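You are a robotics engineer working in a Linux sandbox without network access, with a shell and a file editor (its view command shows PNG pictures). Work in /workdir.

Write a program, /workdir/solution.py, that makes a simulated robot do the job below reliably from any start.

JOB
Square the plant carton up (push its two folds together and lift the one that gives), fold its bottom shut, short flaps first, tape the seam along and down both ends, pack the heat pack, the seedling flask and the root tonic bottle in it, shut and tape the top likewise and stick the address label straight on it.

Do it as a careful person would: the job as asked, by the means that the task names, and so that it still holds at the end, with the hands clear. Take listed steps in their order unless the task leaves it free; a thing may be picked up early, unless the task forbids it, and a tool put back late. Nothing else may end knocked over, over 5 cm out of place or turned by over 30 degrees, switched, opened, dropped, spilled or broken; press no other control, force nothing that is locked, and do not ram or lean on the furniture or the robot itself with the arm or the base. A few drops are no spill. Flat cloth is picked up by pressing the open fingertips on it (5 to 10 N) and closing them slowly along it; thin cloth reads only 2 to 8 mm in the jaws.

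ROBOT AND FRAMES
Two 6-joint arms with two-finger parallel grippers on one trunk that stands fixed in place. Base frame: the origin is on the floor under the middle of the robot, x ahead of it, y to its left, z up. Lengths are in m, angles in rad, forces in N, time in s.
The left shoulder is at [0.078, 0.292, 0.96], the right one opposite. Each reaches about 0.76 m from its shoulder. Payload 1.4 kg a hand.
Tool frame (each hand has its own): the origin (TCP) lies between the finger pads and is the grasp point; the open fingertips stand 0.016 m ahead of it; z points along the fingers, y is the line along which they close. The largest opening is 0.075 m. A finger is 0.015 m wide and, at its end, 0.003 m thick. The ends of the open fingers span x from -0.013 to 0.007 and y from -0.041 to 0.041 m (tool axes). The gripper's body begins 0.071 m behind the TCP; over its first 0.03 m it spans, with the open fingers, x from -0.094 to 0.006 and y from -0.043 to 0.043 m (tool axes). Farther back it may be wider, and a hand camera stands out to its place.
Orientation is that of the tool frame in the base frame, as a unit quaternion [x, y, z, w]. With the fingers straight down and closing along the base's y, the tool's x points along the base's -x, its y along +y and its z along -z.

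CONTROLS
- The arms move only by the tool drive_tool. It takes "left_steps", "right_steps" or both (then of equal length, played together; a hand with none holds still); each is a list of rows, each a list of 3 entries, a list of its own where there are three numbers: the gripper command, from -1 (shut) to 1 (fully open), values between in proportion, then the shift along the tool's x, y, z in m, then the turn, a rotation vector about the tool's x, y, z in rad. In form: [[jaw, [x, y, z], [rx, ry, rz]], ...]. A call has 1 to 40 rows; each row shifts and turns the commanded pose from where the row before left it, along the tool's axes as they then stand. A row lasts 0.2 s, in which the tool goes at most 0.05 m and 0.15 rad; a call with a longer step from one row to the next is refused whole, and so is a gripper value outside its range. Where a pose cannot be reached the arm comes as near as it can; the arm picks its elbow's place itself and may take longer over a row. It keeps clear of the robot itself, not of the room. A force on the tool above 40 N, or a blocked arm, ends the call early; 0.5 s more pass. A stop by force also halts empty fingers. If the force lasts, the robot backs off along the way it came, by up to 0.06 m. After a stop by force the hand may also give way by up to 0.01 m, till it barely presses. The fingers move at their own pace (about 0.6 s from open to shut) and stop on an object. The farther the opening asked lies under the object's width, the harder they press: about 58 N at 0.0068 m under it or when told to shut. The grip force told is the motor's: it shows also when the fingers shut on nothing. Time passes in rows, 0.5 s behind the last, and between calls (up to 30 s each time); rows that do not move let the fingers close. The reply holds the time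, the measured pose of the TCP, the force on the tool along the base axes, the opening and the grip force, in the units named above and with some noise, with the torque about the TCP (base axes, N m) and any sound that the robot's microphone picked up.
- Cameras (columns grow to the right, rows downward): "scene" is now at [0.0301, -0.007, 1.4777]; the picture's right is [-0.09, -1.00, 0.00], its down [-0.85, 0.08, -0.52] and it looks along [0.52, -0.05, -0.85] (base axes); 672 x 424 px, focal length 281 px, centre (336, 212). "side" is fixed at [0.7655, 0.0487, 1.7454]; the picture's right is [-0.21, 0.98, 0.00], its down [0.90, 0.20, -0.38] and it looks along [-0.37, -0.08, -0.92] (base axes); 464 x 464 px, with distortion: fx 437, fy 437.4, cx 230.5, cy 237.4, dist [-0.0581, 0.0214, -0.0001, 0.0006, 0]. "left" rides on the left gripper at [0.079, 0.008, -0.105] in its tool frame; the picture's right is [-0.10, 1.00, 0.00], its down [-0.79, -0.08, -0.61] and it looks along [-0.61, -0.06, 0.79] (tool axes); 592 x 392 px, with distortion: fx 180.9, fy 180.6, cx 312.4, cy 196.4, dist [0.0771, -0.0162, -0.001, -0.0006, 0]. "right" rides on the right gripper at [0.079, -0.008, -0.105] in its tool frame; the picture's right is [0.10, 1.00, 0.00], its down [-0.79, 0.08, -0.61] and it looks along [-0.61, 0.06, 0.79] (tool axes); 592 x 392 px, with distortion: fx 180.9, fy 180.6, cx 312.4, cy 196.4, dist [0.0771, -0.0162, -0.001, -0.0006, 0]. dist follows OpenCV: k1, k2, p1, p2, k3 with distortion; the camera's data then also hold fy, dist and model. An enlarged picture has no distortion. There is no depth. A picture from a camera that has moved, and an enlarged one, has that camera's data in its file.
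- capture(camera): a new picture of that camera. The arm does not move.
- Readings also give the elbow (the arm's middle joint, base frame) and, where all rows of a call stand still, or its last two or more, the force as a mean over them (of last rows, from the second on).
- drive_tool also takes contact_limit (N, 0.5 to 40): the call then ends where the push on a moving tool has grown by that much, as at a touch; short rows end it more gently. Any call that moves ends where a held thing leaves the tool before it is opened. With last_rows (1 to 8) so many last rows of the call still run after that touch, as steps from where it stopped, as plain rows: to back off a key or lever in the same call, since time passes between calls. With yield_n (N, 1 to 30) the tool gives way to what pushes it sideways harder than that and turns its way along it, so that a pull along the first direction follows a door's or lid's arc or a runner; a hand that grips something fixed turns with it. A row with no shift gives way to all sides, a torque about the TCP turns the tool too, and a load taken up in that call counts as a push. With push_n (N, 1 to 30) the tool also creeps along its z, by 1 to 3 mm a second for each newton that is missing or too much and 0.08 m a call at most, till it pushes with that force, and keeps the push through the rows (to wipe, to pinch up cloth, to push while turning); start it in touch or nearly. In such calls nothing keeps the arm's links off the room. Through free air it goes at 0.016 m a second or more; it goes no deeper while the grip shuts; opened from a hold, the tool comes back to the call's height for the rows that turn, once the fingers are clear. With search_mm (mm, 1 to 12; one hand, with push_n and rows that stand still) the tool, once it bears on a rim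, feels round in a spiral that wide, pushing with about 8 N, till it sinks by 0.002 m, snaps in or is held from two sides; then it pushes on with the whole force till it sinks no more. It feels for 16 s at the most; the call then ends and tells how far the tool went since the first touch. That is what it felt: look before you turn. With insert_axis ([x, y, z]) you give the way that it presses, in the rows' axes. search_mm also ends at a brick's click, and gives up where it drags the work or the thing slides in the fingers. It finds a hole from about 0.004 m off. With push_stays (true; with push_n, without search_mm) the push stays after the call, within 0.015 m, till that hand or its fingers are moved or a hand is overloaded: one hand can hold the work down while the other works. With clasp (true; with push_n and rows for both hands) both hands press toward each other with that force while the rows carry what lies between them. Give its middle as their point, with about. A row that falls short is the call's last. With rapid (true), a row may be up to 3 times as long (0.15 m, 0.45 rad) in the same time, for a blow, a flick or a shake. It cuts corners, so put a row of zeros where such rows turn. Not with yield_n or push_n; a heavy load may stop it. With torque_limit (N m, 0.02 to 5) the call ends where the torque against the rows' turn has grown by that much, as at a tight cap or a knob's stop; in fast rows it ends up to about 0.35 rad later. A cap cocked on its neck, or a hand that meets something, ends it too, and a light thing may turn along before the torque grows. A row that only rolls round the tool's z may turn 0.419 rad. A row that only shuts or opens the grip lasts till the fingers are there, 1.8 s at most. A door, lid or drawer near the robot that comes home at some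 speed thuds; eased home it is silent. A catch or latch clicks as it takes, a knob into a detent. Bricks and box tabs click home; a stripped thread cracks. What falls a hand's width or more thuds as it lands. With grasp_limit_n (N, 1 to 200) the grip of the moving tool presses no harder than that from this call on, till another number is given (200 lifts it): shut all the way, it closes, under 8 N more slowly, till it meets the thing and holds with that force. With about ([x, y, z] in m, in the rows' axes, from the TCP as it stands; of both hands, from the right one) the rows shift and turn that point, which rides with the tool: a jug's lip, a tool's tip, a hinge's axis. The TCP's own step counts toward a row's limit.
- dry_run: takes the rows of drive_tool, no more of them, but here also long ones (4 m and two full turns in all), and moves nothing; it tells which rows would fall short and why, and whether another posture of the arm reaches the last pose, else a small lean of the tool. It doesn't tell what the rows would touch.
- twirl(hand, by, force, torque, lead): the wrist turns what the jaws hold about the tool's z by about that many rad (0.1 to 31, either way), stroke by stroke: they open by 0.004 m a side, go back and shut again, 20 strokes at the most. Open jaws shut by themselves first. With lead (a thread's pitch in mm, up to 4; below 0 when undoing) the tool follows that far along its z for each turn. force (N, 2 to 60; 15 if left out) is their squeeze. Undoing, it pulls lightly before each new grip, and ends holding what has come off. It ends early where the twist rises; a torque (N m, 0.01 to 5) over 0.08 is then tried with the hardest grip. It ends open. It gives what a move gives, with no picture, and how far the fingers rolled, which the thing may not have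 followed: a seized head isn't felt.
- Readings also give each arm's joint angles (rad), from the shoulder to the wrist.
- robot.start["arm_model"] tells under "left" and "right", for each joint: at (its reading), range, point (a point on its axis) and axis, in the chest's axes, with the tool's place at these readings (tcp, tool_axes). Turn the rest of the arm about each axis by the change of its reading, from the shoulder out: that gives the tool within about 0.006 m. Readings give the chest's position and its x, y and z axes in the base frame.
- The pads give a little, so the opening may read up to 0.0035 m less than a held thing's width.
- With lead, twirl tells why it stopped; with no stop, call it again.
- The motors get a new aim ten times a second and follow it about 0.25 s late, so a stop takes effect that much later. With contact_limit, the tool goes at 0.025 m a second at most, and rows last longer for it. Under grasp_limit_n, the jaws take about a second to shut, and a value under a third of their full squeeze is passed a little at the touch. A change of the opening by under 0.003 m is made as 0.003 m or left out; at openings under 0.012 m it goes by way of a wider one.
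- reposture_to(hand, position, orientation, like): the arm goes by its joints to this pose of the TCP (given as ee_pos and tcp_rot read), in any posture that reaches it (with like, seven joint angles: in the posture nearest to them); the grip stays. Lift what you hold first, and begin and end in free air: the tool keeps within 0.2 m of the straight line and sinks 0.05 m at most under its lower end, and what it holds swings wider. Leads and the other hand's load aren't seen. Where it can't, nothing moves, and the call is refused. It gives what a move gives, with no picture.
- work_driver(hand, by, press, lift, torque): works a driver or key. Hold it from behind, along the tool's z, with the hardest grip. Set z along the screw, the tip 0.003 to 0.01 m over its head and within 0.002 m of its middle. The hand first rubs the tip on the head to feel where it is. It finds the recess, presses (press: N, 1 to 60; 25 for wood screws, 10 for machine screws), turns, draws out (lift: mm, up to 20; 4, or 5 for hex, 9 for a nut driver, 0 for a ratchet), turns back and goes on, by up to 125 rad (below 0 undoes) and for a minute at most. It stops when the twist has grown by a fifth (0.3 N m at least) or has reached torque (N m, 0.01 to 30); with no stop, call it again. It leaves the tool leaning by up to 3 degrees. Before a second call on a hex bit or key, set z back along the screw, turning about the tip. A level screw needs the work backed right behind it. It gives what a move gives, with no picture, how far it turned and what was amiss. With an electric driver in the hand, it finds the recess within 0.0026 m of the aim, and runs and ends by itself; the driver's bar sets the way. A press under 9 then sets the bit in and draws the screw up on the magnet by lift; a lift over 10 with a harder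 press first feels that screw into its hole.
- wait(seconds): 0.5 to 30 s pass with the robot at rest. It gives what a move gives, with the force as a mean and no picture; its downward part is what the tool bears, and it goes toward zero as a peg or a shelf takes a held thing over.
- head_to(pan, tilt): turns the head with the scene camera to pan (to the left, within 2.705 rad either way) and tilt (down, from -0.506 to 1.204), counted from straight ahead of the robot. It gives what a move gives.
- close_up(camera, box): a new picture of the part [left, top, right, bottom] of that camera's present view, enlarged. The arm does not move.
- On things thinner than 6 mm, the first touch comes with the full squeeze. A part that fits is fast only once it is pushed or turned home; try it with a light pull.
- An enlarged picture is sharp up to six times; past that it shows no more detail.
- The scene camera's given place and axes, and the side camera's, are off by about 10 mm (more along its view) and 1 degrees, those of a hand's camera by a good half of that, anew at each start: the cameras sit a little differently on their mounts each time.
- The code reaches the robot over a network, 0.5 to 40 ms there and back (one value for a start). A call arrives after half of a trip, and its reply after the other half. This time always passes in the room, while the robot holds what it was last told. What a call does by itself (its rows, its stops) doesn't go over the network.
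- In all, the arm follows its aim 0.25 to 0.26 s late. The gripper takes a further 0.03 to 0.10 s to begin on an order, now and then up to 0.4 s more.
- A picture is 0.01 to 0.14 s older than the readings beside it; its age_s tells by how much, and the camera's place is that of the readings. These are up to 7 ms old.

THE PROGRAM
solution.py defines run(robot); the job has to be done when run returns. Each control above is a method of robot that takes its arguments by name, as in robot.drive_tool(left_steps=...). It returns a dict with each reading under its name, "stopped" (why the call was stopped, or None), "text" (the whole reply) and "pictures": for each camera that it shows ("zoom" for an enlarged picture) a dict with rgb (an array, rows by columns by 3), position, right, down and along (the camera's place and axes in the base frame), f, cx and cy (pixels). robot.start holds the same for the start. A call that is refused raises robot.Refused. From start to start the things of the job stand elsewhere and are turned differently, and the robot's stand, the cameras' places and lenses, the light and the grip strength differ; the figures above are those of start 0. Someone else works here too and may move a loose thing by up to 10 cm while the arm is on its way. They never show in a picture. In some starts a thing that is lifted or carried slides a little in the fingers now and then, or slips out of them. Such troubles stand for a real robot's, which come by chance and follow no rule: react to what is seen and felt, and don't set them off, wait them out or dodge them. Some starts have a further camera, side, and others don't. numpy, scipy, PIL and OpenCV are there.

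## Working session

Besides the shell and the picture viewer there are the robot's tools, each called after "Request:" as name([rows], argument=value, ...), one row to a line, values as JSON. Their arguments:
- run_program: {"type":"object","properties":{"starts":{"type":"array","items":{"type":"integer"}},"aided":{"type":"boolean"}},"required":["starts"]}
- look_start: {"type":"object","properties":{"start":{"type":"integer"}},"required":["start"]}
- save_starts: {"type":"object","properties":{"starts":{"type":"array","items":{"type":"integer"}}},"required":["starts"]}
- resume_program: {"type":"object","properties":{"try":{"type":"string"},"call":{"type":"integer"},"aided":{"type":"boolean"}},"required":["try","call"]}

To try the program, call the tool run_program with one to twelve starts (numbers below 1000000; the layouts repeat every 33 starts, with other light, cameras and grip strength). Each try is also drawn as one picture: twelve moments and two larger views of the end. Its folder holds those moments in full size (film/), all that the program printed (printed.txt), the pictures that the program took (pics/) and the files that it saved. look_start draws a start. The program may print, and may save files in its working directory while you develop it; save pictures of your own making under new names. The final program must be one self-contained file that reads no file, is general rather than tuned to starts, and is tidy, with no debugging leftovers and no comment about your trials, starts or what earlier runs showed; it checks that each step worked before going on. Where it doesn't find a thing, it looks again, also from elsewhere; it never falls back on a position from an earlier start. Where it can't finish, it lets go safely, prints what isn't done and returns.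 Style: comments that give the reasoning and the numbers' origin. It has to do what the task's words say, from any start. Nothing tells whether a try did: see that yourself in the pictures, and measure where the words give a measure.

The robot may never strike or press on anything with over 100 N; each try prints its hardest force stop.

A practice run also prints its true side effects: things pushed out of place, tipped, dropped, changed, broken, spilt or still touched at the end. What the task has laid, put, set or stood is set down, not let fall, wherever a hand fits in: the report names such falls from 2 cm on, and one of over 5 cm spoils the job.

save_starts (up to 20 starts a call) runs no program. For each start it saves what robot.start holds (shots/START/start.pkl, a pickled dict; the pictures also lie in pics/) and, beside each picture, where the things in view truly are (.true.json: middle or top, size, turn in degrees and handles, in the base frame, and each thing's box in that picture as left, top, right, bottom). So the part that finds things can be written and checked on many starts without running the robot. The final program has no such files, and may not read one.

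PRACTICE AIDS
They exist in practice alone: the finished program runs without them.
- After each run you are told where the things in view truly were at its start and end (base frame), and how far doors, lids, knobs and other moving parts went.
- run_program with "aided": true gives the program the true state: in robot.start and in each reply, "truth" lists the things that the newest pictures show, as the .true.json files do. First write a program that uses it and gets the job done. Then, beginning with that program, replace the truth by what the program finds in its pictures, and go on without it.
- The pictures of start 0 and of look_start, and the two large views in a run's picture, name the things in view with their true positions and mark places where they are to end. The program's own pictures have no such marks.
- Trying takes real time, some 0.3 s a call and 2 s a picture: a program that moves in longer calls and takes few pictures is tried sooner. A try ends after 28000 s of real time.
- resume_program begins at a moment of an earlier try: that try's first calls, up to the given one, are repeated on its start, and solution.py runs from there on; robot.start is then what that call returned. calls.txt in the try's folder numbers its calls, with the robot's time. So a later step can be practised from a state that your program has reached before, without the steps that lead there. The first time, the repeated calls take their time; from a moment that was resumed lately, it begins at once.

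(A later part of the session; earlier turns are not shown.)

```bash
cd /workdir && cat src/h_square.py src/i_turn.py
```

```text
# ------------------------------------------------------------ squaring it up

FLAT_ANGLE = rad(2)
ENTRY_X = 0.374         # from here on the left wrist clears the platform with the fingers as low as 33 degrees
OVERBEND = rad(137)     # as far as the walls go
TIP_MIDDLE = vec(0.002, 0, TIP)
OUTER_TIP = vec(0.002, -MAX_OPENING / 2, TIP)       # the tip of the right hand's right finger
UPPER_EDGE = vec(0.002, 0.003, TIP)                 # of the shut fingertips
LOWER_EDGE = vec(0.002, -0.003, TIP)
PIN = 18
SET_TIME = 6            # s that a crease is held bent, for it takes its set slowly
DEBUG = None
LEANS = np.radians((35, 27, 20, 12))                # the more the lifting finger leans, the less it needs friction


def rest_angle(bent):
    """Where the walls come to rest after they were bent this far."""
    return bent - rad(44) - rad(11) * math.cos(bent - rad(44))


def lifting_pose(C, angle, lean, pitch, off=0.0, x=-0.11):
    """The right hand with its outer finger against the right fold, as the right wall stands at this angle.

    The fold rests on the pad at first, the tip just under it; later the tip bears on the wall's face.
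    """
    s = min(1.0, angle / rad(50))
    reach = 0.148 + off - (0.005 * math.tan(lean)) * (1 - s) - 0.008 * s
    lean += s * (LEANS[0] - lean)
    point = (x, -0.035 - reach * math.cos(angle) - 0.003 * math.sin(angle), 0.002 + reach * math.sin(angle) * (1 - 0.2 * (1 - s)))
    return tip_pose(apply(C, point), C[:3, :3] @ rot(EY, -pitch + s * (pitch - 0.2)) @ rot(EX, lean) @ frame(-UP, EY), OUTER_TIP)


class Squaring(Looking):
    """The steps that turn the flat carton into a square tube."""

    def set_carton(self, carton):
        self.carton = carton
        self.things["carton"] = carton.hull()

    def see_carton(self, guess=None, shear=False):
        """Find the carton near where it should be, or failing that farther off. Returns how far off it was."""
        guess = guess or self.carton
        for far in (False, True):
            view = self.eyes.close(guess.plates().reshape(-1, 3), margin=0.45 if far else 0.2)
            carton, fill = fit_carton(view, self.hiding(), guess, shear, far)
            off = np.abs(carton.plates() - guess.plates()).max()
            note("carton", far, carton.T[:3, 3], math.degrees(carton.angle), "fill %.3f off %.4f" % (fill, off))
            if fill > 0.8 and (far or off < 0.04):
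                self.set_carton(carton)
                return off
        raise Failed("the carton is not to be seen")

    def flat_goal(self, now):
        """Where the flat carton leaves room for both hands, with the way there pushing least aside."""
        prints = {name: t.footprint() for name, t in self.things.items() if name not in ("carton", "label", "leaflet")}
        far = max(self.table_edge + 0.395, corners(flat_pose(*now), FLAT_HALF)[:, 0].max())
        others = [t for name, t in self.things.items() if name != "carton"]
        hand = hand_balls(MAX_OPENING)

        def gaps(place):
            return vec(*(Thing(flat_pose(*place), (*FLAT_HALF, 1.0)).gap(balls) for balls in prints.values()))

        def price(name):
            """An item behind the carton has free table behind it, so it may well be nudged along."""
            if name not in ITEMS:
                return 5
            return 0.15 if self.things[name].T[0, 3] > 0.58 and abs(self.things[name].T[1, 3] - now[1]) < 0.19 else 1

        need, prices = np.minimum(gaps(now), 0.012), vec(*map(price, prints))

        def cost(goal):
            way = np.array([gaps(now + s * (goal - now)) for s in (0.25, 0.5, 0.75, 1.0)])
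            C = flat_pose(*goal)
            room = clearance(placed_balls(lifting_pose(C, 0.0, LEANS[-1], 0.6, 0.012), hand), others)
            return -(0.02 * abs(goal[2] - 0.05) + 0.05 * np.linalg.norm(goal[:2] - now[:2])
                     + 5 * max(0, ENTRY_X - (goal[0] - FLAT_HALF[0] * math.cos(goal[2])))
                     + 5 * max(0, corners(C, FLAT_HALF)[:, 0].max() - far)
                     + prices @ np.maximum(need - way.min(0), 0) + 2 * max(0, 0.01 - room) + 0.1 * max(0, 0.04 - room))

        steps = [(0.02, 0, 0), (0, 0.02, 0), (0, 0, 0.1), (0, 0.02, 0.1), (0, 0.02, -0.1), (0.02, 0, 0.1), (0.02, 0, -0.1)]
        return max((climb(cost, (max(now[0], 0.505), now[1], yaw), steps, 4) for yaw in (0.05, now[2])), key=lambda r: r[1])[0]

    def slide_flat(self, goal):
        """Both hands press their shut fingertips on the flat carton and draw it along."""
        now, left, right = self.carton.as_flat(), self.rig.left, self.rig.right
        way = line(now, flat_pose(*goal), 0.012, 0.05)
        holds = {}
        for arm, y in ((left, 0.135), (right, -0.025)):
            arm.jaw, arm.push_at = SHUT, TIP_MIDDLE
            point = vec(-0.07, y, FLAT_TOP - 0.003 * (arm is left))
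            R = rot(UP, -0.55 * SIDE[arm.hand]) @ rot(EY, -0.4) @ frame(-UP, EY)
            holds[arm] = [tip_pose(apply(C, point), R) for C in [now] + way]
            self.travel(arm, shifted(holds[arm][0], 0.06 * UP))
        if self.see_carton() > 0.015:
            return
        self.rig.move_both(holds[left][0], holds[right][0], step=0.02)
        self.rig.move_both(holds[left][0], holds[right][0], pushes=(-6 * UP, -6 * UP))
        drag = 2 * unit(way[-1][:3, 3] - now[:3, 3]) - 6 * UP
        self.rig.play({arm: path[1:] for arm, path in holds.items()}, {arm: [drag] * len(way) for arm in holds})
        self.rig.move_both(left.aim, right.aim)
        self.rig.move_both(shifted(left.aim, 0.06 * UP), shifted(right.aim, 0.06 * UP))
        self.set_carton(lying(way[-1], FLAT_ANGLE))

    def lay_flat_carton(self):
        for _ in range(3):
            self.park()
            now = see_flat(self.eyes)[0]
            if now is None:
                raise Failed("the flat carton is not to be seen")
            self.set_carton(lying(flat_pose(*now), FLAT_ANGLE))
            goal = self.flat_goal(now)
            note("flat", now, goal)
            if np.all(np.abs(goal - now) < (0.006, 0.015, 0.08)):
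                return
            self.slide_flat(goal)
        self.park()
        self.see_carton()

    def opening_holds(self, C):
        """The left hand's axes, as low as may be, and the right hand's lean and pitch, all with room to work."""
        left, right = self.rig.arms
        lifts = [(lean, pitch) for lean in LEANS for pitch in (0.2, 0.4, 0.6)]
        rooms = [self.gap(right, lifting_pose(C, 0.0, *lift, 0.012), ("table", "carton", "arm"), MAX_OPENING) for lift in lifts]
        lifts = [lift for lift, room in zip(lifts, rooms) if room >= min(max(rooms), 0.008)]
        for pitch in np.radians(np.arange(32, 60, 2)):
            for heading in (-0.2, -0.1, 0.0, 0.1, 0.2):
                R = rot(UP, heading) @ rot(EY, pitch) @ frame(EX, UP)
                T = tip_pose(apply(C, (-FLAT_HALF[0] - 0.006, 0, 0.005)), R, UPPER_EDGE)
                if self.gap(left, T, ("table", "carton", "arm"), 0.0) > 0.008:
                    beside = self.balls(left, shifted(T, 0.02 * C[:3, 0]), 0.0)
                    for lift in lifts:
                        if all(balls_gap(self.balls(right, lifting_pose(C, rad(a), *lift), MAX_OPENING), beside) > 0.002
                               for a in (0, 15, 30, 50, 90, 135)):
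                            return R, lift
        raise Failed("the hands find no room at the flat carton")

    def pin_lower_layer(self, R):
        """Work the left fingertips in between the two layers and press the lower one on the table.

        Without that the stiff creases keep the carton flat, and it would rise as one with the lifted fold.
        """
        left, right = self.rig.arms
        C = self.carton.as_flat()
        X, Y = C[:3, 0], C[:3, 1]
        left.jaw, right.jaw = SHUT, OPEN
        left.push_at, right.push_at = UPPER_EDGE, TIP_MIDDLE

        def tips(depth, z, y=0.0):
            return tip_pose(apply(C, (depth - FLAT_HALF[0], y, z)), R, UPPER_EDGE)

        steady = max((tip_pose(apply(C, (0.0, -0.02, FLAT_TOP)), rot(UP, heading) @ rot(EY, -lean) @ frame(-UP, EY))
                      for heading in (1.3, 1.1, 0.9) for lean in (0.55, 0.7)),
                     key=lambda T: min(right.margin(shifted(T, 0.05 * UP)), 0.15))
        self.travel(left, tips(-0.006, 0.05))
        self.travel(right, shifted(steady, 0.05 * UP))
        if self.see_carton() > 0.006:
            return False
        right.move(steady, step=0.02)
        right.move(steady, push=-22 * UP - 4 * X)
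        left.move(tips(-0.006, 0.012), step=0.015)
        left.settle(0.0007)
        left.move(tips(-0.006, 0.0055), step=0.003)
        left.settle(0.0007)
        before = right.read()[:3, 3]
        left.move(tips(0.005, 0.008), step=0.002, push=3 * X)
        for depth, y in ((0.010, 0.02), (0.015, -0.02), (0.019, 0.02), (0.021, -0.01)):     # sawing eases the friction
            left.move(tips(depth, 0.011, y), step=0.008, push=5 * X + UP + 2 * np.sign(y) * Y)
        left.move(tips(0.021, 0.0085, 0.0), push=4 * X)
        note("entered", apply(inv(C) @ left.read(), UPPER_EDGE), "slid", right.read()[:3, 3] - before)
        left.push_at = LOWER_EDGE
        left.move(left.read(), push=-PIN * UP)
        note("pinned", apply(inv(C) @ left.read(), left.push_at))
        right.move(right.aim)
        right.move_by(0.05 * UP)
        return True

    def lift_fold(self, C, lift):
        right = self.rig.right
        right.push_at = OUTER_TIP
        beside = lifting_pose(C, 0.0, *lift, 0.01)
        self.travel(right, shifted(beside, 0.09 * UP))
        right.move(shifted(beside, 0.01 * UP))
        right.settle()
        right.move(beside, step=0.004)
        right.move(lifting_pose(C, 0.0, *lift), step=0.003, push=6 * C[:3, 1])

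    def bend_walls(self, C, lift, start, end):
        """Turn the right wall from start to end, follow it back as it springs, and take both hands off."""
        (left, right), Y = self.rig.arms, C[:3, 1]
        angles = np.linspace(start, end, math.ceil((end - start) / rad(3)) + 1)[1:]
        # The creases yield at about 3 N across the wall; a squeeze keeps the fold from slipping off the pad.
        self.rig.play({right: [lifting_pose(C, a, *lift) for a in angles]},
                      {right: [3 * (UP * math.cos(a) + Y * math.sin(a)) + 6 * Y * max(0, math.cos(a)) ** 4 for a in angles]})
        self.rig.call("wait", seconds=SET_TIME)
        if DEBUG: DEBUG("bent")
        rest = rest_angle(end)
        right.move(*(lifting_pose(C, a, *lift) for a in np.linspace(end, rest + rad(5), 11)))
        right.move(shifted(right.aim, -0.04 * Y), shifted(right.aim, -0.06 * Y + 0.05 * UP), step=0.015)
        left.move(left.aim)
        out = -FLAT_HALF[0] - 0.008 - apply(inv(C) @ left.aim, LOWER_EDGE)[0]
        left.move(shifted(left.aim, 0.012 * UP), shifted(left.aim, 0.03 * UP + out * C[:3, 0]), step=0.015)
        self.set_carton(lying(C, rest))

    def tube_gap(self, angle, shift, names):
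        """The room between these things and the tube, if its walls stood at angle and it lay by shift to the right."""
        C = self.carton.as_flat()
        tube = lying(shifted(C, -shift * C[:3, 1]), angle)
        return min((tube.gaps(self.things[name].rim()).min() for name in names if name in self.things), default=1.0)

    def push_tube_right(self):
        """Make room for the left wall to swing out, as far as the feeder allows."""
        left, C, angle = self.rig.left, self.carton.as_flat(), self.carton.angle
        Y, distance = C[:3, 1], 0.0
        while (distance < 0.13 and self.tube_gap(angle - rad(10), distance + 0.005, ["feeder"]) > 0.005
               and (self.tube_gap(OVERBEND, distance, ITEMS + ("gun",)) < 0.02 or C[1, 3] + 0.075 - distance > 0.02)):
            distance += 0.005
        if distance < 0.015:
            return
        left.jaw, left.push_at = OPEN, TIP_MIDDLE
        ways = [[tip_pose(apply(C, (0, FLAT_HALF[1] + 0.008 - z / math.tan(angle), z)) - d * Y,
                          C[:3, :3] @ rot(EX, -lean) @ frame(-UP, side * EX)) for d in (0, distance)]
                for z in (0.05, 0.07, 0.09, 0.11) for lean in (0.35, 0.6, 0.85, 0.15) for side in (1, -1)]
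        cartons = [self.carton, self.carton.changed(-distance * Y[:2])]
        i, room = self.best_ways({left: ways}, cartons, {left: MAX_OPENING})
        note("push", distance, i, room)
        self.travel(left, shifted(ways[i][0], 0.05 * UP + 0.02 * Y))
        left.move(shifted(ways[i][0], 0.012 * Y), ways[i][1], step=0.012)
        left.move_by(0.02 * Y + 0.05 * UP)
        self.set_carton(cartons[1])

    def overbend(self):
        """Pin the floor of the half-open tube and bend the walls on past square, as far as they spring back."""
        (left, right), C, angle = self.rig.arms, self.carton.as_flat(), self.carton.angle
        X, Y, end = C[:3, 0], C[:3, 1], OVERBEND
        while end > rad(110) and self.tube_gap(end, 0.0, ITEMS + ("gun",)) < 0.002:
            end -= rad(2)
        angles = np.linspace(angle, end, 4)
        pins = [tip_pose(apply(C, (x, y, BOARD)), rot(UP, heading) @ rot(EY, pitch) @ frame(EX, UP), LOWER_EDGE)
                for x in (-0.10, -0.11) for y in (0.07, 0.09, 0.11) for pitch in np.radians((34, 42, 50)) for heading in (0, -0.3, 0.3)]
        lifts = [(lean, pitch, 0.0, x) for x in (-0.01, -0.04, -0.08) for lean in LEANS[:2] for pitch in (0.2, 0.5)]
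        i, k, room = self.best_ways({left: [[T] * 4 for T in pins], right: [[lifting_pose(C, a, *lift) for a in angles] for lift in lifts]},
                                    [lying(C, a) for a in angles], {left: 0.0, right: MAX_OPENING}, 0.012)
        note("overbend", math.degrees(end), i, k, room)
        left.jaw, right.jaw, left.push_at, right.push_at = SHUT, OPEN, LOWER_EDGE, OUTER_TIP
        beside = shifted(lifting_pose(C, angle, *lifts[k]), -0.02 * Y)
        self.travel(right, shifted(beside, 0.04 * UP - 0.02 * Y))
        self.travel(left, shifted(pins[i], 0.035 * UP - 0.04 * X))
        left.move(shifted(pins[i], 0.014 * UP - 0.03 * X), shifted(pins[i], 0.014 * UP), pins[i], step=0.015)
        left.move(left.aim, push=-14 * UP)
        right.move(beside, step=0.015)
        self.bend_walls(C, lifts[k], angle, end)

    def square_up(self):
        for _ in range(5):
            if self.carton.angle > rad(25):
                break
            self.lay_flat_carton()
            R, lift = self.opening_holds(self.carton.as_flat())
            if self.pin_lower_layer(R):
                self.see_carton()
                self.lift_fold(self.carton.as_flat(), lift)
                self.bend_walls(self.carton.as_flat(), lift, 0.0, rad(97))
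            self.park(self.rig.right, self.rig.left)
            self.see_carton(shear=True)
        else:
            raise Failed("the carton does not open")
        for _ in range(5):
            self.push_tube_right()
            self.park()
            self.see_carton(shear=True)
            self.overbend()
            self.park(self.rig.right, self.rig.left)
            self.see_carton(shear=True)
            if self.carton.angle > rad(86):
                return
        raise Failed("the carton does not stay square")


# ------------------------------------------------------- turning the carton over

CLASP = 7               # N from each side: ten times what the carton's weight needs
CLASP_OPENINGS = (0.05, 0.035)          # on the end walls and on the long walls
LEVEL = 0.19            # sine of the fingers' slope: steeper than 15 degrees, their tips slide on an upright wall
TIP_CORNER = {1: vec(0.007, 0, TIP), -1: vec(-0.0065, 0, TIP)}       # on the camera's side and on the other; the pads grip there


def level_frame(carton, axis=0):
    """At the carton's middle: y along this one of its axes, to the robot's left; z up."""
    u = unit(carton.T[:3, axis] * (1, 1, 0))
    u *= np.sign(u[1])
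    return pose(carton.T[:3, 3], np.column_stack([np.cross(u, UP), u, UP]))


def heading_of(carton, axis=0):
    return math.atan2(*level_frame(carton, axis)[1::-1, 1])


def carton_way(carton, axis, xy, count, heading=math.pi / 2):
    """The carton on its way up, a quarter turn over about this axis, and down at its new place with the axis toward heading."""
    F, lift, way = level_frame(carton, axis), 0.02, []
    for s in np.linspace(0, 1, count):
        R = rot(UP, min(1, 2 * s) * (heading - heading_of(carton, axis))) @ rot(F[:3, 1], s ** 1.5 * math.pi / 2)
        way.append(Carton(R @ carton.T[:3, :3], F[:2, 3] + s * (np.asarray(xy) - F[:2, 3]), carton.angle, carton.flaps))
    top = max(c.T[2, 3] for c in way) + lift
    heights = np.interp(np.linspace(0, 1, count), (0, 0.4, 0.75, 1), (way[0].T[2, 3] + lift, top, top, way[-1].T[2, 3] + lift))
    return [carton] + [c.moved(shifted(c.T, max(z - c.T[2, 3], lift) * UP)) for c, z in zip(way, heights)] + [way[-1]]


def clasp_way(hand, cartons, axis, pitch, x, z, inward, camera_in):
    """The hand's poses with both fingertips on the wall that faces along the axis, for each of these cartons.

    The hand swivels about the line between its fingertips, to point at least that far inward and to stay near level.
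    """
    s, first, way = SIDE[hand], inv(cartons[0].T) @ level_frame(cartons[0], axis), []
    for c in cartons:
        T = c.T @ first
        slope = abs((T[:3, :3] @ rot(EY, pitch))[2, 0])
        a = max(inward, math.acos(LEVEL / max(slope, LEVEL)))
        way.append(T @ tip_pose(vec(x, s * (END, SIDE_WALL)[axis], z),
                                rot(EY, pitch) @ rot(UP, -s * a) @ frame(EX, -s * camera_in * UP), TIP_CORNER[camera_in]))
    return way


def clasp_holds(axis):
    """For each spot on the two walls, the holds there. Both hands must press at the same spot, or the carton spins.

    The two fingertips stand along the wall's length where they can: that keeps the soft tube from shearing.
    """
    if axis == 1:
        return [[(rad(pitch), -0.075, 0.028, rad(inward), camera_in) for camera_in in (-1, 1) for inward in (55, 50) for pitch in (20, 15, 10, 25)]]
    return [[(rad(pitch), x, z, rad(inward), camera_in) for camera_in in (-1, 1) for inward in (60, 70, 80, 50)
             for pitch in (0, 15, -15, -30, -45) if abs(x) + 0.026 * math.sin(rad(abs(pitch))) < 0.048]
            for x, z in ((-0.02, 0.025), (-0.03, 0.04), (0.0, 0.04))]


class Turning(Squaring):
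    """The carton is carried and turned between both hands, as it is too wide for one and too light to grip hard."""

    def plan_turn(self, axis, xy):
        states, best = carton_way(self.carton, axis, xy, 5), (-1.0, None)
        for holds in clasp_holds(axis):
            i, k, room = self.best_ways({arm: [clasp_way(arm.hand, states, axis, *hold) for hold in holds] for arm in self.rig.arms},
                                        states, dict.fromkeys(self.rig.arms, CLASP_OPENINGS[axis]), 0.015)
            note("carry", i, k, room)
            if room > best[0]:
                best = (room, (holds[i], holds[k]))
            if room > 0.012:
                break
        return best

    def turn_carton(self, axis, xy, holds):
        arms, way = self.rig.arms, carton_way(self.carton, axis, xy, 25)
        paths = {arm: clasp_way(arm.hand, way, axis, *hold) for arm, hold in zip(arms, holds)}
        outward = {arm: [SIDE[arm.hand] * level_frame(c, axis)[:3, 1] for c in way] for arm in arms}

        def go(steps, force, away=0.0):
            return self.rig.play({arm: [shifted(paths[arm][i], away * outward[arm][i]) for i in steps] for arm in arms},
                                 {arm: [-force * outward[arm][i] for i in steps] for arm in arms})

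        for arm, hold in zip(arms, holds):
            arm.jaw, arm.push_at = jaw_for(CLASP_OPENINGS[axis]), TIP_CORNER[hold[-1]]
            self.travel(arm, shifted(paths[arm][0], 0.015 * outward[arm][0] + 0.02 * UP))
        go([0, 0], 0, 0.008)
        for arm in arms:
            arm.settle(0.002)
        go([0, 0], 0)
        go([0, 0], CLASP)
        if DEBUG: DEBUG("clasped")
        go(range(14), CLASP)
        if DEBUG: DEBUG("mid")
        go(range(14, len(way) - 1), CLASP)
        if DEBUG: DEBUG("turned")
        self.rig.move_both(*(shifted(paths[arm][-1], -0.002 * UP) for arm in arms), step=0.005, pushes=[arm.push for arm in arms])
        go([-1, -1], 0)
        go([-1, -1], 0, 0.02)
        self.set_carton(way[-1])
```

```bash
cd /workdir && cat src/j_fold.py src/k_tape.py
```

```text
# ---------------------------------------------------------- folding the flaps

SHORT_FLAPS, LONG_FLAPS = (RIGHT, LEFT), (FRONT, BACK)


def with_flaps(carton, flaps, angle):
    """The carton with these of its upper flaps folded in by angle."""
    other = copy.copy(carton)
    other.flaps = {end: f.copy() for end, f in carton.flaps.items()}
    other.flaps[carton.upper_end()][list(flaps)] = angle
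    return other


def slid(carton, xy, heading, count):
    """The standing carton on its way to xy and this heading, the first state left out."""
    shift, turn = np.asarray(xy) - carton.T[:2, 3], wrap(2 * (heading - heading_of(carton))) / 2
    return [carton.changed(s * shift, s * turn) for s in np.arange(1, count + 1) / count]


def flap_frame(carton, flap):
    """At the middle of an upper flap's crease: x toward the middle of the carton, z up."""
    hinges = apply(carton.T, carton.hinges())
    a, b = hinges[flap], hinges[(flap + 1) % 4]
    inward = unit(np.cross(b - a, UP))
    inward *= np.sign(inward @ (carton.T[:3, 3] - a))
    return pose((a + b) / 2 - BOARD / 2 * inward + (HEIGHT / 2 - BOARD * (flap % 2)) * UP,
                np.column_stack([inward, np.cross(UP, inward), UP]))


def flap_grips(depth, flap):
    """Tool poses in a flap's frame that pinch it this far under its edge, the fingers coming from above or from one end."""
    return [pose((0, -side * along, FLAP - depth), pointing(side * math.pi / 2, rad(slope), roll))
            for along, slopes in ((0, (60, 45, 80)), (0.05, (60, 45, 80, 30)), (0.095, (45, 30, 22, 15)))
            for slope in slopes for side in (-1, 1) for roll in (math.pi, 0) if along < 0.06 or flap in LONG_FLAPS]


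def creasing_pose(hand, carton, lean, inward, up):
    """Fingers down astride a short wall, their middle this far inward and up from its rim; the hand leans back by lean."""
    s = SIDE[hand]
    return level_frame(carton) @ tip_pose(vec(-0.015, s * (END - BOARD / 2 - inward), HEIGHT / 2 - BOARD + up),
                                          rot(EY, -lean) @ rot(EX, -s * rad(8)) @ frame(-UP, EY))


class Folding(Turning):
    """The flaps are worked so that the forces cancel, for the light carton slides or tips under a newton."""

    def plan_pinch(self, flap, states, depth):
        """The room, the arm and its poses for holding this flap through these states of the carton, the last upright."""
        end, crease = states[-1].upper_end(), inv(states[-1].T) @ flap_frame(states[-1], flap)
        frames = [c.T @ crease @ pose(R=rot(EY, c.flaps[end][flap])) for c in states]
        ways, best = [[F @ grip for F in frames] for grip in flap_grips(depth, flap)], (-1.0,)
        free = self.carton_room(states[2::2]) + 0.005
        for arm in self.rig.arms:
            i, room = self.best_ways({arm: [[way[0] @ pose((0, 0, -0.03))] + way[::4] for way in ways]},
                                     states[:1] + states[::4], {arm: BOARD}, pinched=(flap, end))
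            note("pinch", flap, arm.hand, i, room)
            best = max(best, (min(room, free), arm, ways[i]), key=lambda b: b[0])
        return best

    def pinch_flap(self, arm, T):
        arm.jaw, arm.push_at = jaw_for(0.04), np.zeros(3)
        self.park(self.other(arm))
        self.travel(arm, T @ pose((0, 0, -0.05)))
        arm.move(T)
        arm.settle(0.002)
        note("pinch", arm.grip(jaw_for(0.0015), 10), self.rig.reply[arm.hand + "_gripper_force"])

    def leave_flap(self, arm, carton, opening=0.04):
        """Let go, and draw the whole hand clear of the carton, which stands like this now."""
        arm.grip(jaw_for(opening))
        self.set_carton(carton)
        way = [arm.aim @ pose((0, 0, -0.04))]
        while self.things["carton"].gap(self.balls(arm, way[-1])) < 0.02 and len(way) < 6:
            way.append(lean_in(arm, shifted(way[-1], 0.02 * UP)))
        arm.move(*way, step=0.02)

    def slide_carton(self, xy, heading):
        """Slide and turn the standing carton by one of its upright flaps."""
        states = [self.carton] + slid(self.carton, xy, heading, 12)
        room, arm, way = max((self.plan_pinch(flap, states, 0.012) for flap in LONG_FLAPS), key=lambda b: b[0])
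        self.pinch_flap(arm, way[0])
        self.rig.play({arm: through(arm.aim, way[1:], 0.012, 0.06)})
        arm.settle(0.002)
        self.leave_flap(arm, states[-1])

    def right_carton(self, xy, heading):
        """From standing on an end wall: tip it over by the uppermost flap and let it down on its bottom.

        The flap bends along, which spares the wrist a third of the turn.
        """
        carton, flap = self.carton, RIGHT if self.carton.T[2, 0] < 0 else LEFT
        axis, states = level_frame(carton, 1)[:3, 1], []
        for s in np.linspace(0, 1, 17):
            R = rot(UP, s * s * wrap(heading + math.pi / 2 - heading_of(carton, 1))) @ rot(axis, s * math.pi / 2)
            states.append(Carton(R @ carton.T[:3, :3], carton.T[:2, 3] + s * (np.asarray(xy) - carton.T[:2, 3]), carton.angle, carton.flaps))
            states[-1].flaps[TOP][flap] = rad(24) * s
        room, arm, way = self.plan_pinch(flap, states, 0.02)
        self.pinch_flap(arm, way[0])
        self.rig.play({arm: way[1:9]})
        if DEBUG: DEBUG("half")
        self.rig.play({arm: through(arm.aim, way[9:], 0.015)})
        if DEBUG: DEBUG("down")
        self.leave_flap(arm, with_flaps(states[-1], [flap], 0.0))

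    def crease_long_flap(self, flap, places, goal=None):
        """Pinch the flap and roll it about its crease, pressing down so that the carton does not roll along.

        That is done at the first of these places that leaves the wrist room; then the carton is slid on to its goal.
        """
        best = (-1.0,)
        for place in places:
            states = [self.carton] + slid(self.carton, *place, 8)
            states += [with_flaps(states[-1], [flap], rad(a)) for a in (*np.linspace(6, 73, 12), 65, 57, 49, 42)]
            states += slid(states[-1], *(goal or place), 8)
            best = max(best, (*self.plan_pinch(flap, states, 0.015), states), key=lambda b: b[0])
            note("crease", place, best[0])
            if best[0] > 0.011:
                break
        room, arm, way, states = best
        self.pinch_flap(arm, way[0])
        arm.move(*way[1:9], step=0.012, turn=0.06)
        arm.move(arm.aim, push=-3 * UP)
        self.rig.play({arm: way[9:21]}, {arm: arm.push})
        self.rig.call("wait", seconds=SET_TIME)
        if DEBUG: DEBUG("bent")
        arm.move(*way[21:25])
        arm.move(*way[25:], step=0.012, turn=0.06)
        arm.settle(0.002, 2)
        if DEBUG: DEBUG("back")
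        self.leave_flap(arm, states[-1], 0.02)

    def crease_long_flaps(self, xy, heading):
        near, far = sorted(LONG_FLAPS, key=lambda flap: flap_frame(self.carton, flap)[0, 3])
        here = self.carton.T[:2, 3]
        self.crease_long_flap(far, [(here + d, rad(a)) for d in (vec(0, 0), vec(-0.02, 0)) for a in (90, 100, 80)])
        self.park()
        self.see_carton()
        self.crease_long_flap(near, [(vec(x, xy[1]), rad(a)) for x in (xy[0], xy[0] + 0.02, xy[0] + 0.04) for a in (60, 52, 68)], (xy, heading))

    def fold_short_flaps(self):
        """Fold both short flaps in, and pinch each against its wall so that it stays down."""
        arms, wide, narrow = self.rig.arms, 0.05, 0.018
        way = ((-0.045, 0.04), (wide / 2 - 0.006, 0.04), (wide / 2 - 0.006, -0.035), (narrow / 2 - 0.006, -0.035))
        leans = {arm: next((lean for lean in np.radians((17, 22, 27)) if
                            min(arm.margin(creasing_pose(arm.hand, self.carton, lean, *p)) for p in way) > 0.08), rad(32)) for arm in arms}

        def go(step, gap, force=0.0, pace=0.01):
            for arm in arms:
                arm.jaw = jaw_for(gap)
            self.rig.move_both(*(creasing_pose(arm.hand, self.carton, leans[arm], *way[step]) for arm in arms), step=pace,
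                               pushes=[-force * UP] * 2)

        for arm in arms:
            arm.jaw, arm.push_at = jaw_for(wide), TIP_MIDDLE
            self.travel(arm, creasing_pose(arm.hand, self.carton, leans[arm], *way[0]))
            arm.settle(0.002)
        go(1, wide)
        go(2, wide, 2)
        go(3, narrow, 1, 0.006)
        self.rig.call("wait", seconds=SET_TIME)
        if DEBUG: DEBUG("pinched")
        go(2, wide)
        go(1, wide, pace=0.02)
        self.set_carton(with_flaps(self.carton, SHORT_FLAPS, math.pi / 2))


# --------------------------------------------------------------------- taping
# The gun's frame lies in its handle: x toward the roller, y toward the side of the roll, z along the roll's axis.
# It lays tape toward its -y, and the blade behind the roller bites when the handle is leant far back.

ROLLER, ROLLER_RADIUS = vec(0.236, -0.033, 0), 0.012
GUN_WEIGHT, GUN_MIDDLE = 4.0, vec(0.115, 0.015, 0)
HANDLE_WIDTH = 0.022
FINGER_EDGE = vec(0.005, 0, TIP)        # where sloping fingers touch a level face
# The tape takes from about 4.5 N on and drags with 1 N. Card slides at a quarter of its load, between hand and
# top alike, so the hand that holds the carton presses with as much as it can without counting as blocked.
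WALL_PUSH, TOP_PUSH, DRAG, HOLD_PUSH = 5.7, 8.0, 1.1, 15.0
TAB = 0.055                             # how far the roller goes down each end
FIRST_LEAN, LAST_LEAN = rad(8), rad(-52)
# The wrist cannot roll far enough to hold the gun upright in the grip in which it can take it from its place,
# so the gun is laid down crosswise and taken again with the hand turned round.
FIRST_GRIP, WORK_GRIP = pose((0.04, 0, -0.004), frame(-UP, EY)), pose((0.04, 0, -0.004), frame(-UP, -EY))
GUN_BALLS = np.array([(x, 0, 0, 0.017) for x in np.linspace(-0.045, 0.075, 6)] + [(*ROLL, 0.03)]
                     + [(*(ROLL + vec(0.044 * math.cos(a), 0.044 * math.sin(a), z)), 0.011)
                        for a in np.arange(14) * math.pi / 7 for z in (-0.018, 0.018)]
                     + [(x, y, z, 0.012) for x, y in (ROLLER[:2], (0.215, -0.018), (0.19, -0.02), (0.195, 0.005)) for z in (-0.016, 0.016)])


def seam_frame(carton):
    """At the middle of the shut upper face: x along the seam, away from the robot, z up."""
    s = unit(carton.T[:3, 0] * (1, 1, 0))
    s *= np.sign(s[0] + s[1])
    return pose(carton.T[:3, 3] + RIM * UP, np.column_stack([s, np.cross(UP, s), UP]))


def gun_pose(x, z, lean, y=0.0):
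    """In the seam's frame: the tool that has the roller's middle at (x, y, z) and the handle leant back by lean."""
    R = rot(EY, -lean) @ np.column_stack([-UP, -EX, EY])
    return pose(vec(x, y, z) - R @ ROLLER, R) @ WORK_GRIP


def hold_pose(x, heading, slope, z=0.0):
    """In the seam's frame: the open right hand with a fingertip on each long flap."""
    return tip_pose(vec(x, 0, z), pointing(rad(heading), rad(slope), math.pi), FINGER_EDGE)


class Taping(Folding):
    """The left hand works the gun while the right hand holds the flaps down."""

    def take_gun(self, grip):
        """Returns where it lay."""
        arm = self.rig.left
        arm.jaw = OPEN
        T = self.reach_for("gun", arm, lambda: (lean_in(arm, shifted(self.places["gun"] @ grip, 0.08 * UP)), self.places["gun"] @ grip))
        arm.move(shifted(T, 0.035 * UP))
        arm.settle()
        arm.move(T, step=0.012)
        arm.settle()
        note("gun", arm.grip(SHUT, 200))
        self.lifted("gun")
        self.held["left"] = placed_balls(inv(grip), GUN_BALLS)
        arm.weight, arm.weight_at, arm.push_at = GUN_WEIGHT, apply(inv(grip), GUN_MIDDLE), apply(inv(grip), ROLLER)
        arm.move_by(0.04 * UP)
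        arm.move(lean_in(arm, shifted(T, 0.12 * UP)))
        return T @ inv(grip)

    def lay_gun(self, G, grip):
        arm = self.rig.left
        self.travel(arm, lean_in(arm, shifted(G @ grip, 0.12 * UP)))
        arm.move(shifted(G @ grip, 0.04 * UP), shifted(G @ grip, 0.02 * UP))
        arm.settle(0.002)
        arm.move(G @ grip, step=0.005)
        arm.weight = 0.0
        arm.move(arm.aim)
        arm.grip(OPEN)
        self.held["left"] = np.zeros((0, 4))
        arm.move(shifted(G @ grip, 0.035 * UP), lean_in(arm, shifted(G @ grip, 0.08 * UP)))
        self.put("gun", G)

    def crosswise(self):
        """A place for the gun on the bench, square to the arm."""
        roll = vec(self.table_edge + 0.005, max(0.54, self.bench_edge + 0.085), FRAME_Z["gun"])
        R = rot(UP, math.atan2(roll[1] + 0.09 - BASE_Y, roll[0] - 0.09 - BASE_X) - rad(95))
        return pose(roll - R @ ROLL, R)

    def roller(self):
        """Where the roller's middle is in the seam's frame."""
        arm = self.rig.left
        return apply(inv(self.seam) @ arm.read(), arm.push_at)

    def steer(self, x, z, lean, along, up, step=0.005):
        """Take the roller to (x, z) with this push, and keep it over the seam. Returns where it got to."""
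        self.rig.left.move(self.seam @ gun_pose(x, z, lean, self.across), step=step, turn=0.07,
                           push=self.seam[:3, :3] @ vec(along, 0, up))
        self.sounds += self.rig.reply.get("heard") or ""
        at = self.roller()
        self.across = np.clip(self.across - 0.6 * at[1], -0.015, 0.015)
        note("steer", vec(x, z, lean, along, up), at, self.rig.reply.get("heard"))
        return at

    def shut_long_flaps(self):
        """Catch both sprung flaps from above, then swing the arm aside to make room for the gun."""
        arm, S = self.rig.right, self.seam
        arm.jaw, arm.push_at = OPEN, FINGER_EDGE
        self.travel(arm, S @ hold_pose(0.04, 10, 45, 0.09))
        arm.move(S @ hold_pose(0.04, 10, 45, 0.06))
        arm.settle()
        arm.move(S @ hold_pose(0.04, 10, 45, 0.042), step=0.006)
        for z, force in ((0.03, 7), (0.015, 11), (0.0, 14)):
            arm.move(S @ hold_pose(0.04, 10, 45, z), step=0.005, push=-force * UP)
        self.rig.call("wait", seconds=SET_TIME)
        self.set_carton(with_flaps(self.carton, LONG_FLAPS, math.pi / 2))
        arm.move(S @ hold_pose(0.04, 60, 28), turn=0.06, push=-11 * UP)
        arm.move(arm.aim, push=-HOLD_PUSH * UP)

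    def lift_hold(self):
        arm = self.rig.right
        arm.move(arm.aim, push=-4 * UP)
        arm.move_by(0.05 * UP, step=0.01)

    def tape_first_end(self):
        """Up the near wall and round its edge. The soft arm would spring past the edge, so the push is eased there."""
        r, lean = ROLLER_RADIUS, FIRST_LEAN
        self.across, self.sounds = 0.0, ""
        self.travel(self.rig.left, self.seam @ gun_pose(-END - r - 0.025, -TAB, lean))
        self.rig.left.settle()
        self.steer(-END - r, -TAB, lean, 0, 0)
        wall = self.steer(-END - r, -TAB, lean, 2, 0)[0]
        self.steer(wall, -TAB, lean, 4, 0)
        self.steer(wall, -TAB, lean, WALL_PUSH, DRAG / 2)
        for z in (-0.04, -0.022, -0.008):
            at = self.steer(wall, z, lean, WALL_PUSH, DRAG)
        wall = self.steer(wall, z, lean, 2, DRAG)[0]
        while self.steer(wall, z := z + 0.004, lean, 2, DRAG)[0] < wall + 0.008 and z < 0.03:
            pass
        edge = wall + r - 0.004        # the grip gives
        for x in edge + np.arange(0.012, 0.03, 0.004):
            if self.steer(x, r, lean, DRAG / 2, -1)[0] > edge + 0.01:
                break
        for force in (4, TOP_PUSH):
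            self.steer(x, r, lean, DRAG / 2, -force)
        self.steer(edge + 0.045, r, lean, DRAG / 2, -TOP_PUSH)
        return edge

    def tape_top(self, edge):
        r = ROLLER_RADIUS
        self.lift_hold()
        self.park(self.rig.right)
        for s in np.arange(1, 6) / 5:
            self.steer(edge + 0.04 + s * (2 * END - 0.07), r, FIRST_LEAN + s * (LAST_LEAN - FIRST_LEAN), DRAG / 2, -TOP_PUSH, 0.008)
        arm, T = self.rig.right, self.seam @ hold_pose(-0.04, 20, 45)
        self.travel(arm, shifted(T, 0.03 * UP))
        arm.settle(0.002)
        arm.move(T, step=0.008, push=-3 * UP)
        arm.move(T, push=-9 * UP)
        arm.move(T, push=-HOLD_PUSH * UP)

    def tape_last_end(self, edge):
        r, lean, x = ROLLER_RADIUS, LAST_LEAN, edge - 0.014
        self.steer(x, r, lean, DRAG / 2, -TOP_PUSH)
        top = self.steer(x, r, lean, DRAG / 2, -2.5)[2]
        while self.steer(x := x + 0.004, top, lean, DRAG / 2, -2.5)[2] > top - 0.009 and x < edge + 0.03:
            pass
        for z in np.arange(-0.012, -0.03, -0.004):
            if self.steer(edge + r, z, lean, -1, -DRAG / 2)[2] < -0.01:
                break
        wall = self.steer(edge + r, z, lean, -3, -DRAG / 2)[0]
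        for z in (z, -0.035, -TAB):
            self.steer(wall, z, lean, -WALL_PUSH, -DRAG / 2)
        self.steer(wall, -TAB, lean, 0, 0)
        self.steer(wall + 0.02, -TAB + 0.01, rad(-42), 0, 0)
        self.steer(wall + 0.025, 0.06, rad(-25), 0, 0, 0.012)

    def tape_seam(self):
        self.seam = seam_frame(self.carton)
        self.shut_long_flaps()
        edge = self.tape_first_end()
        self.tape_top(edge)
        self.tape_last_end(edge + 2 * END)
        self.lift_hold()
        self.park(self.rig.right)
```

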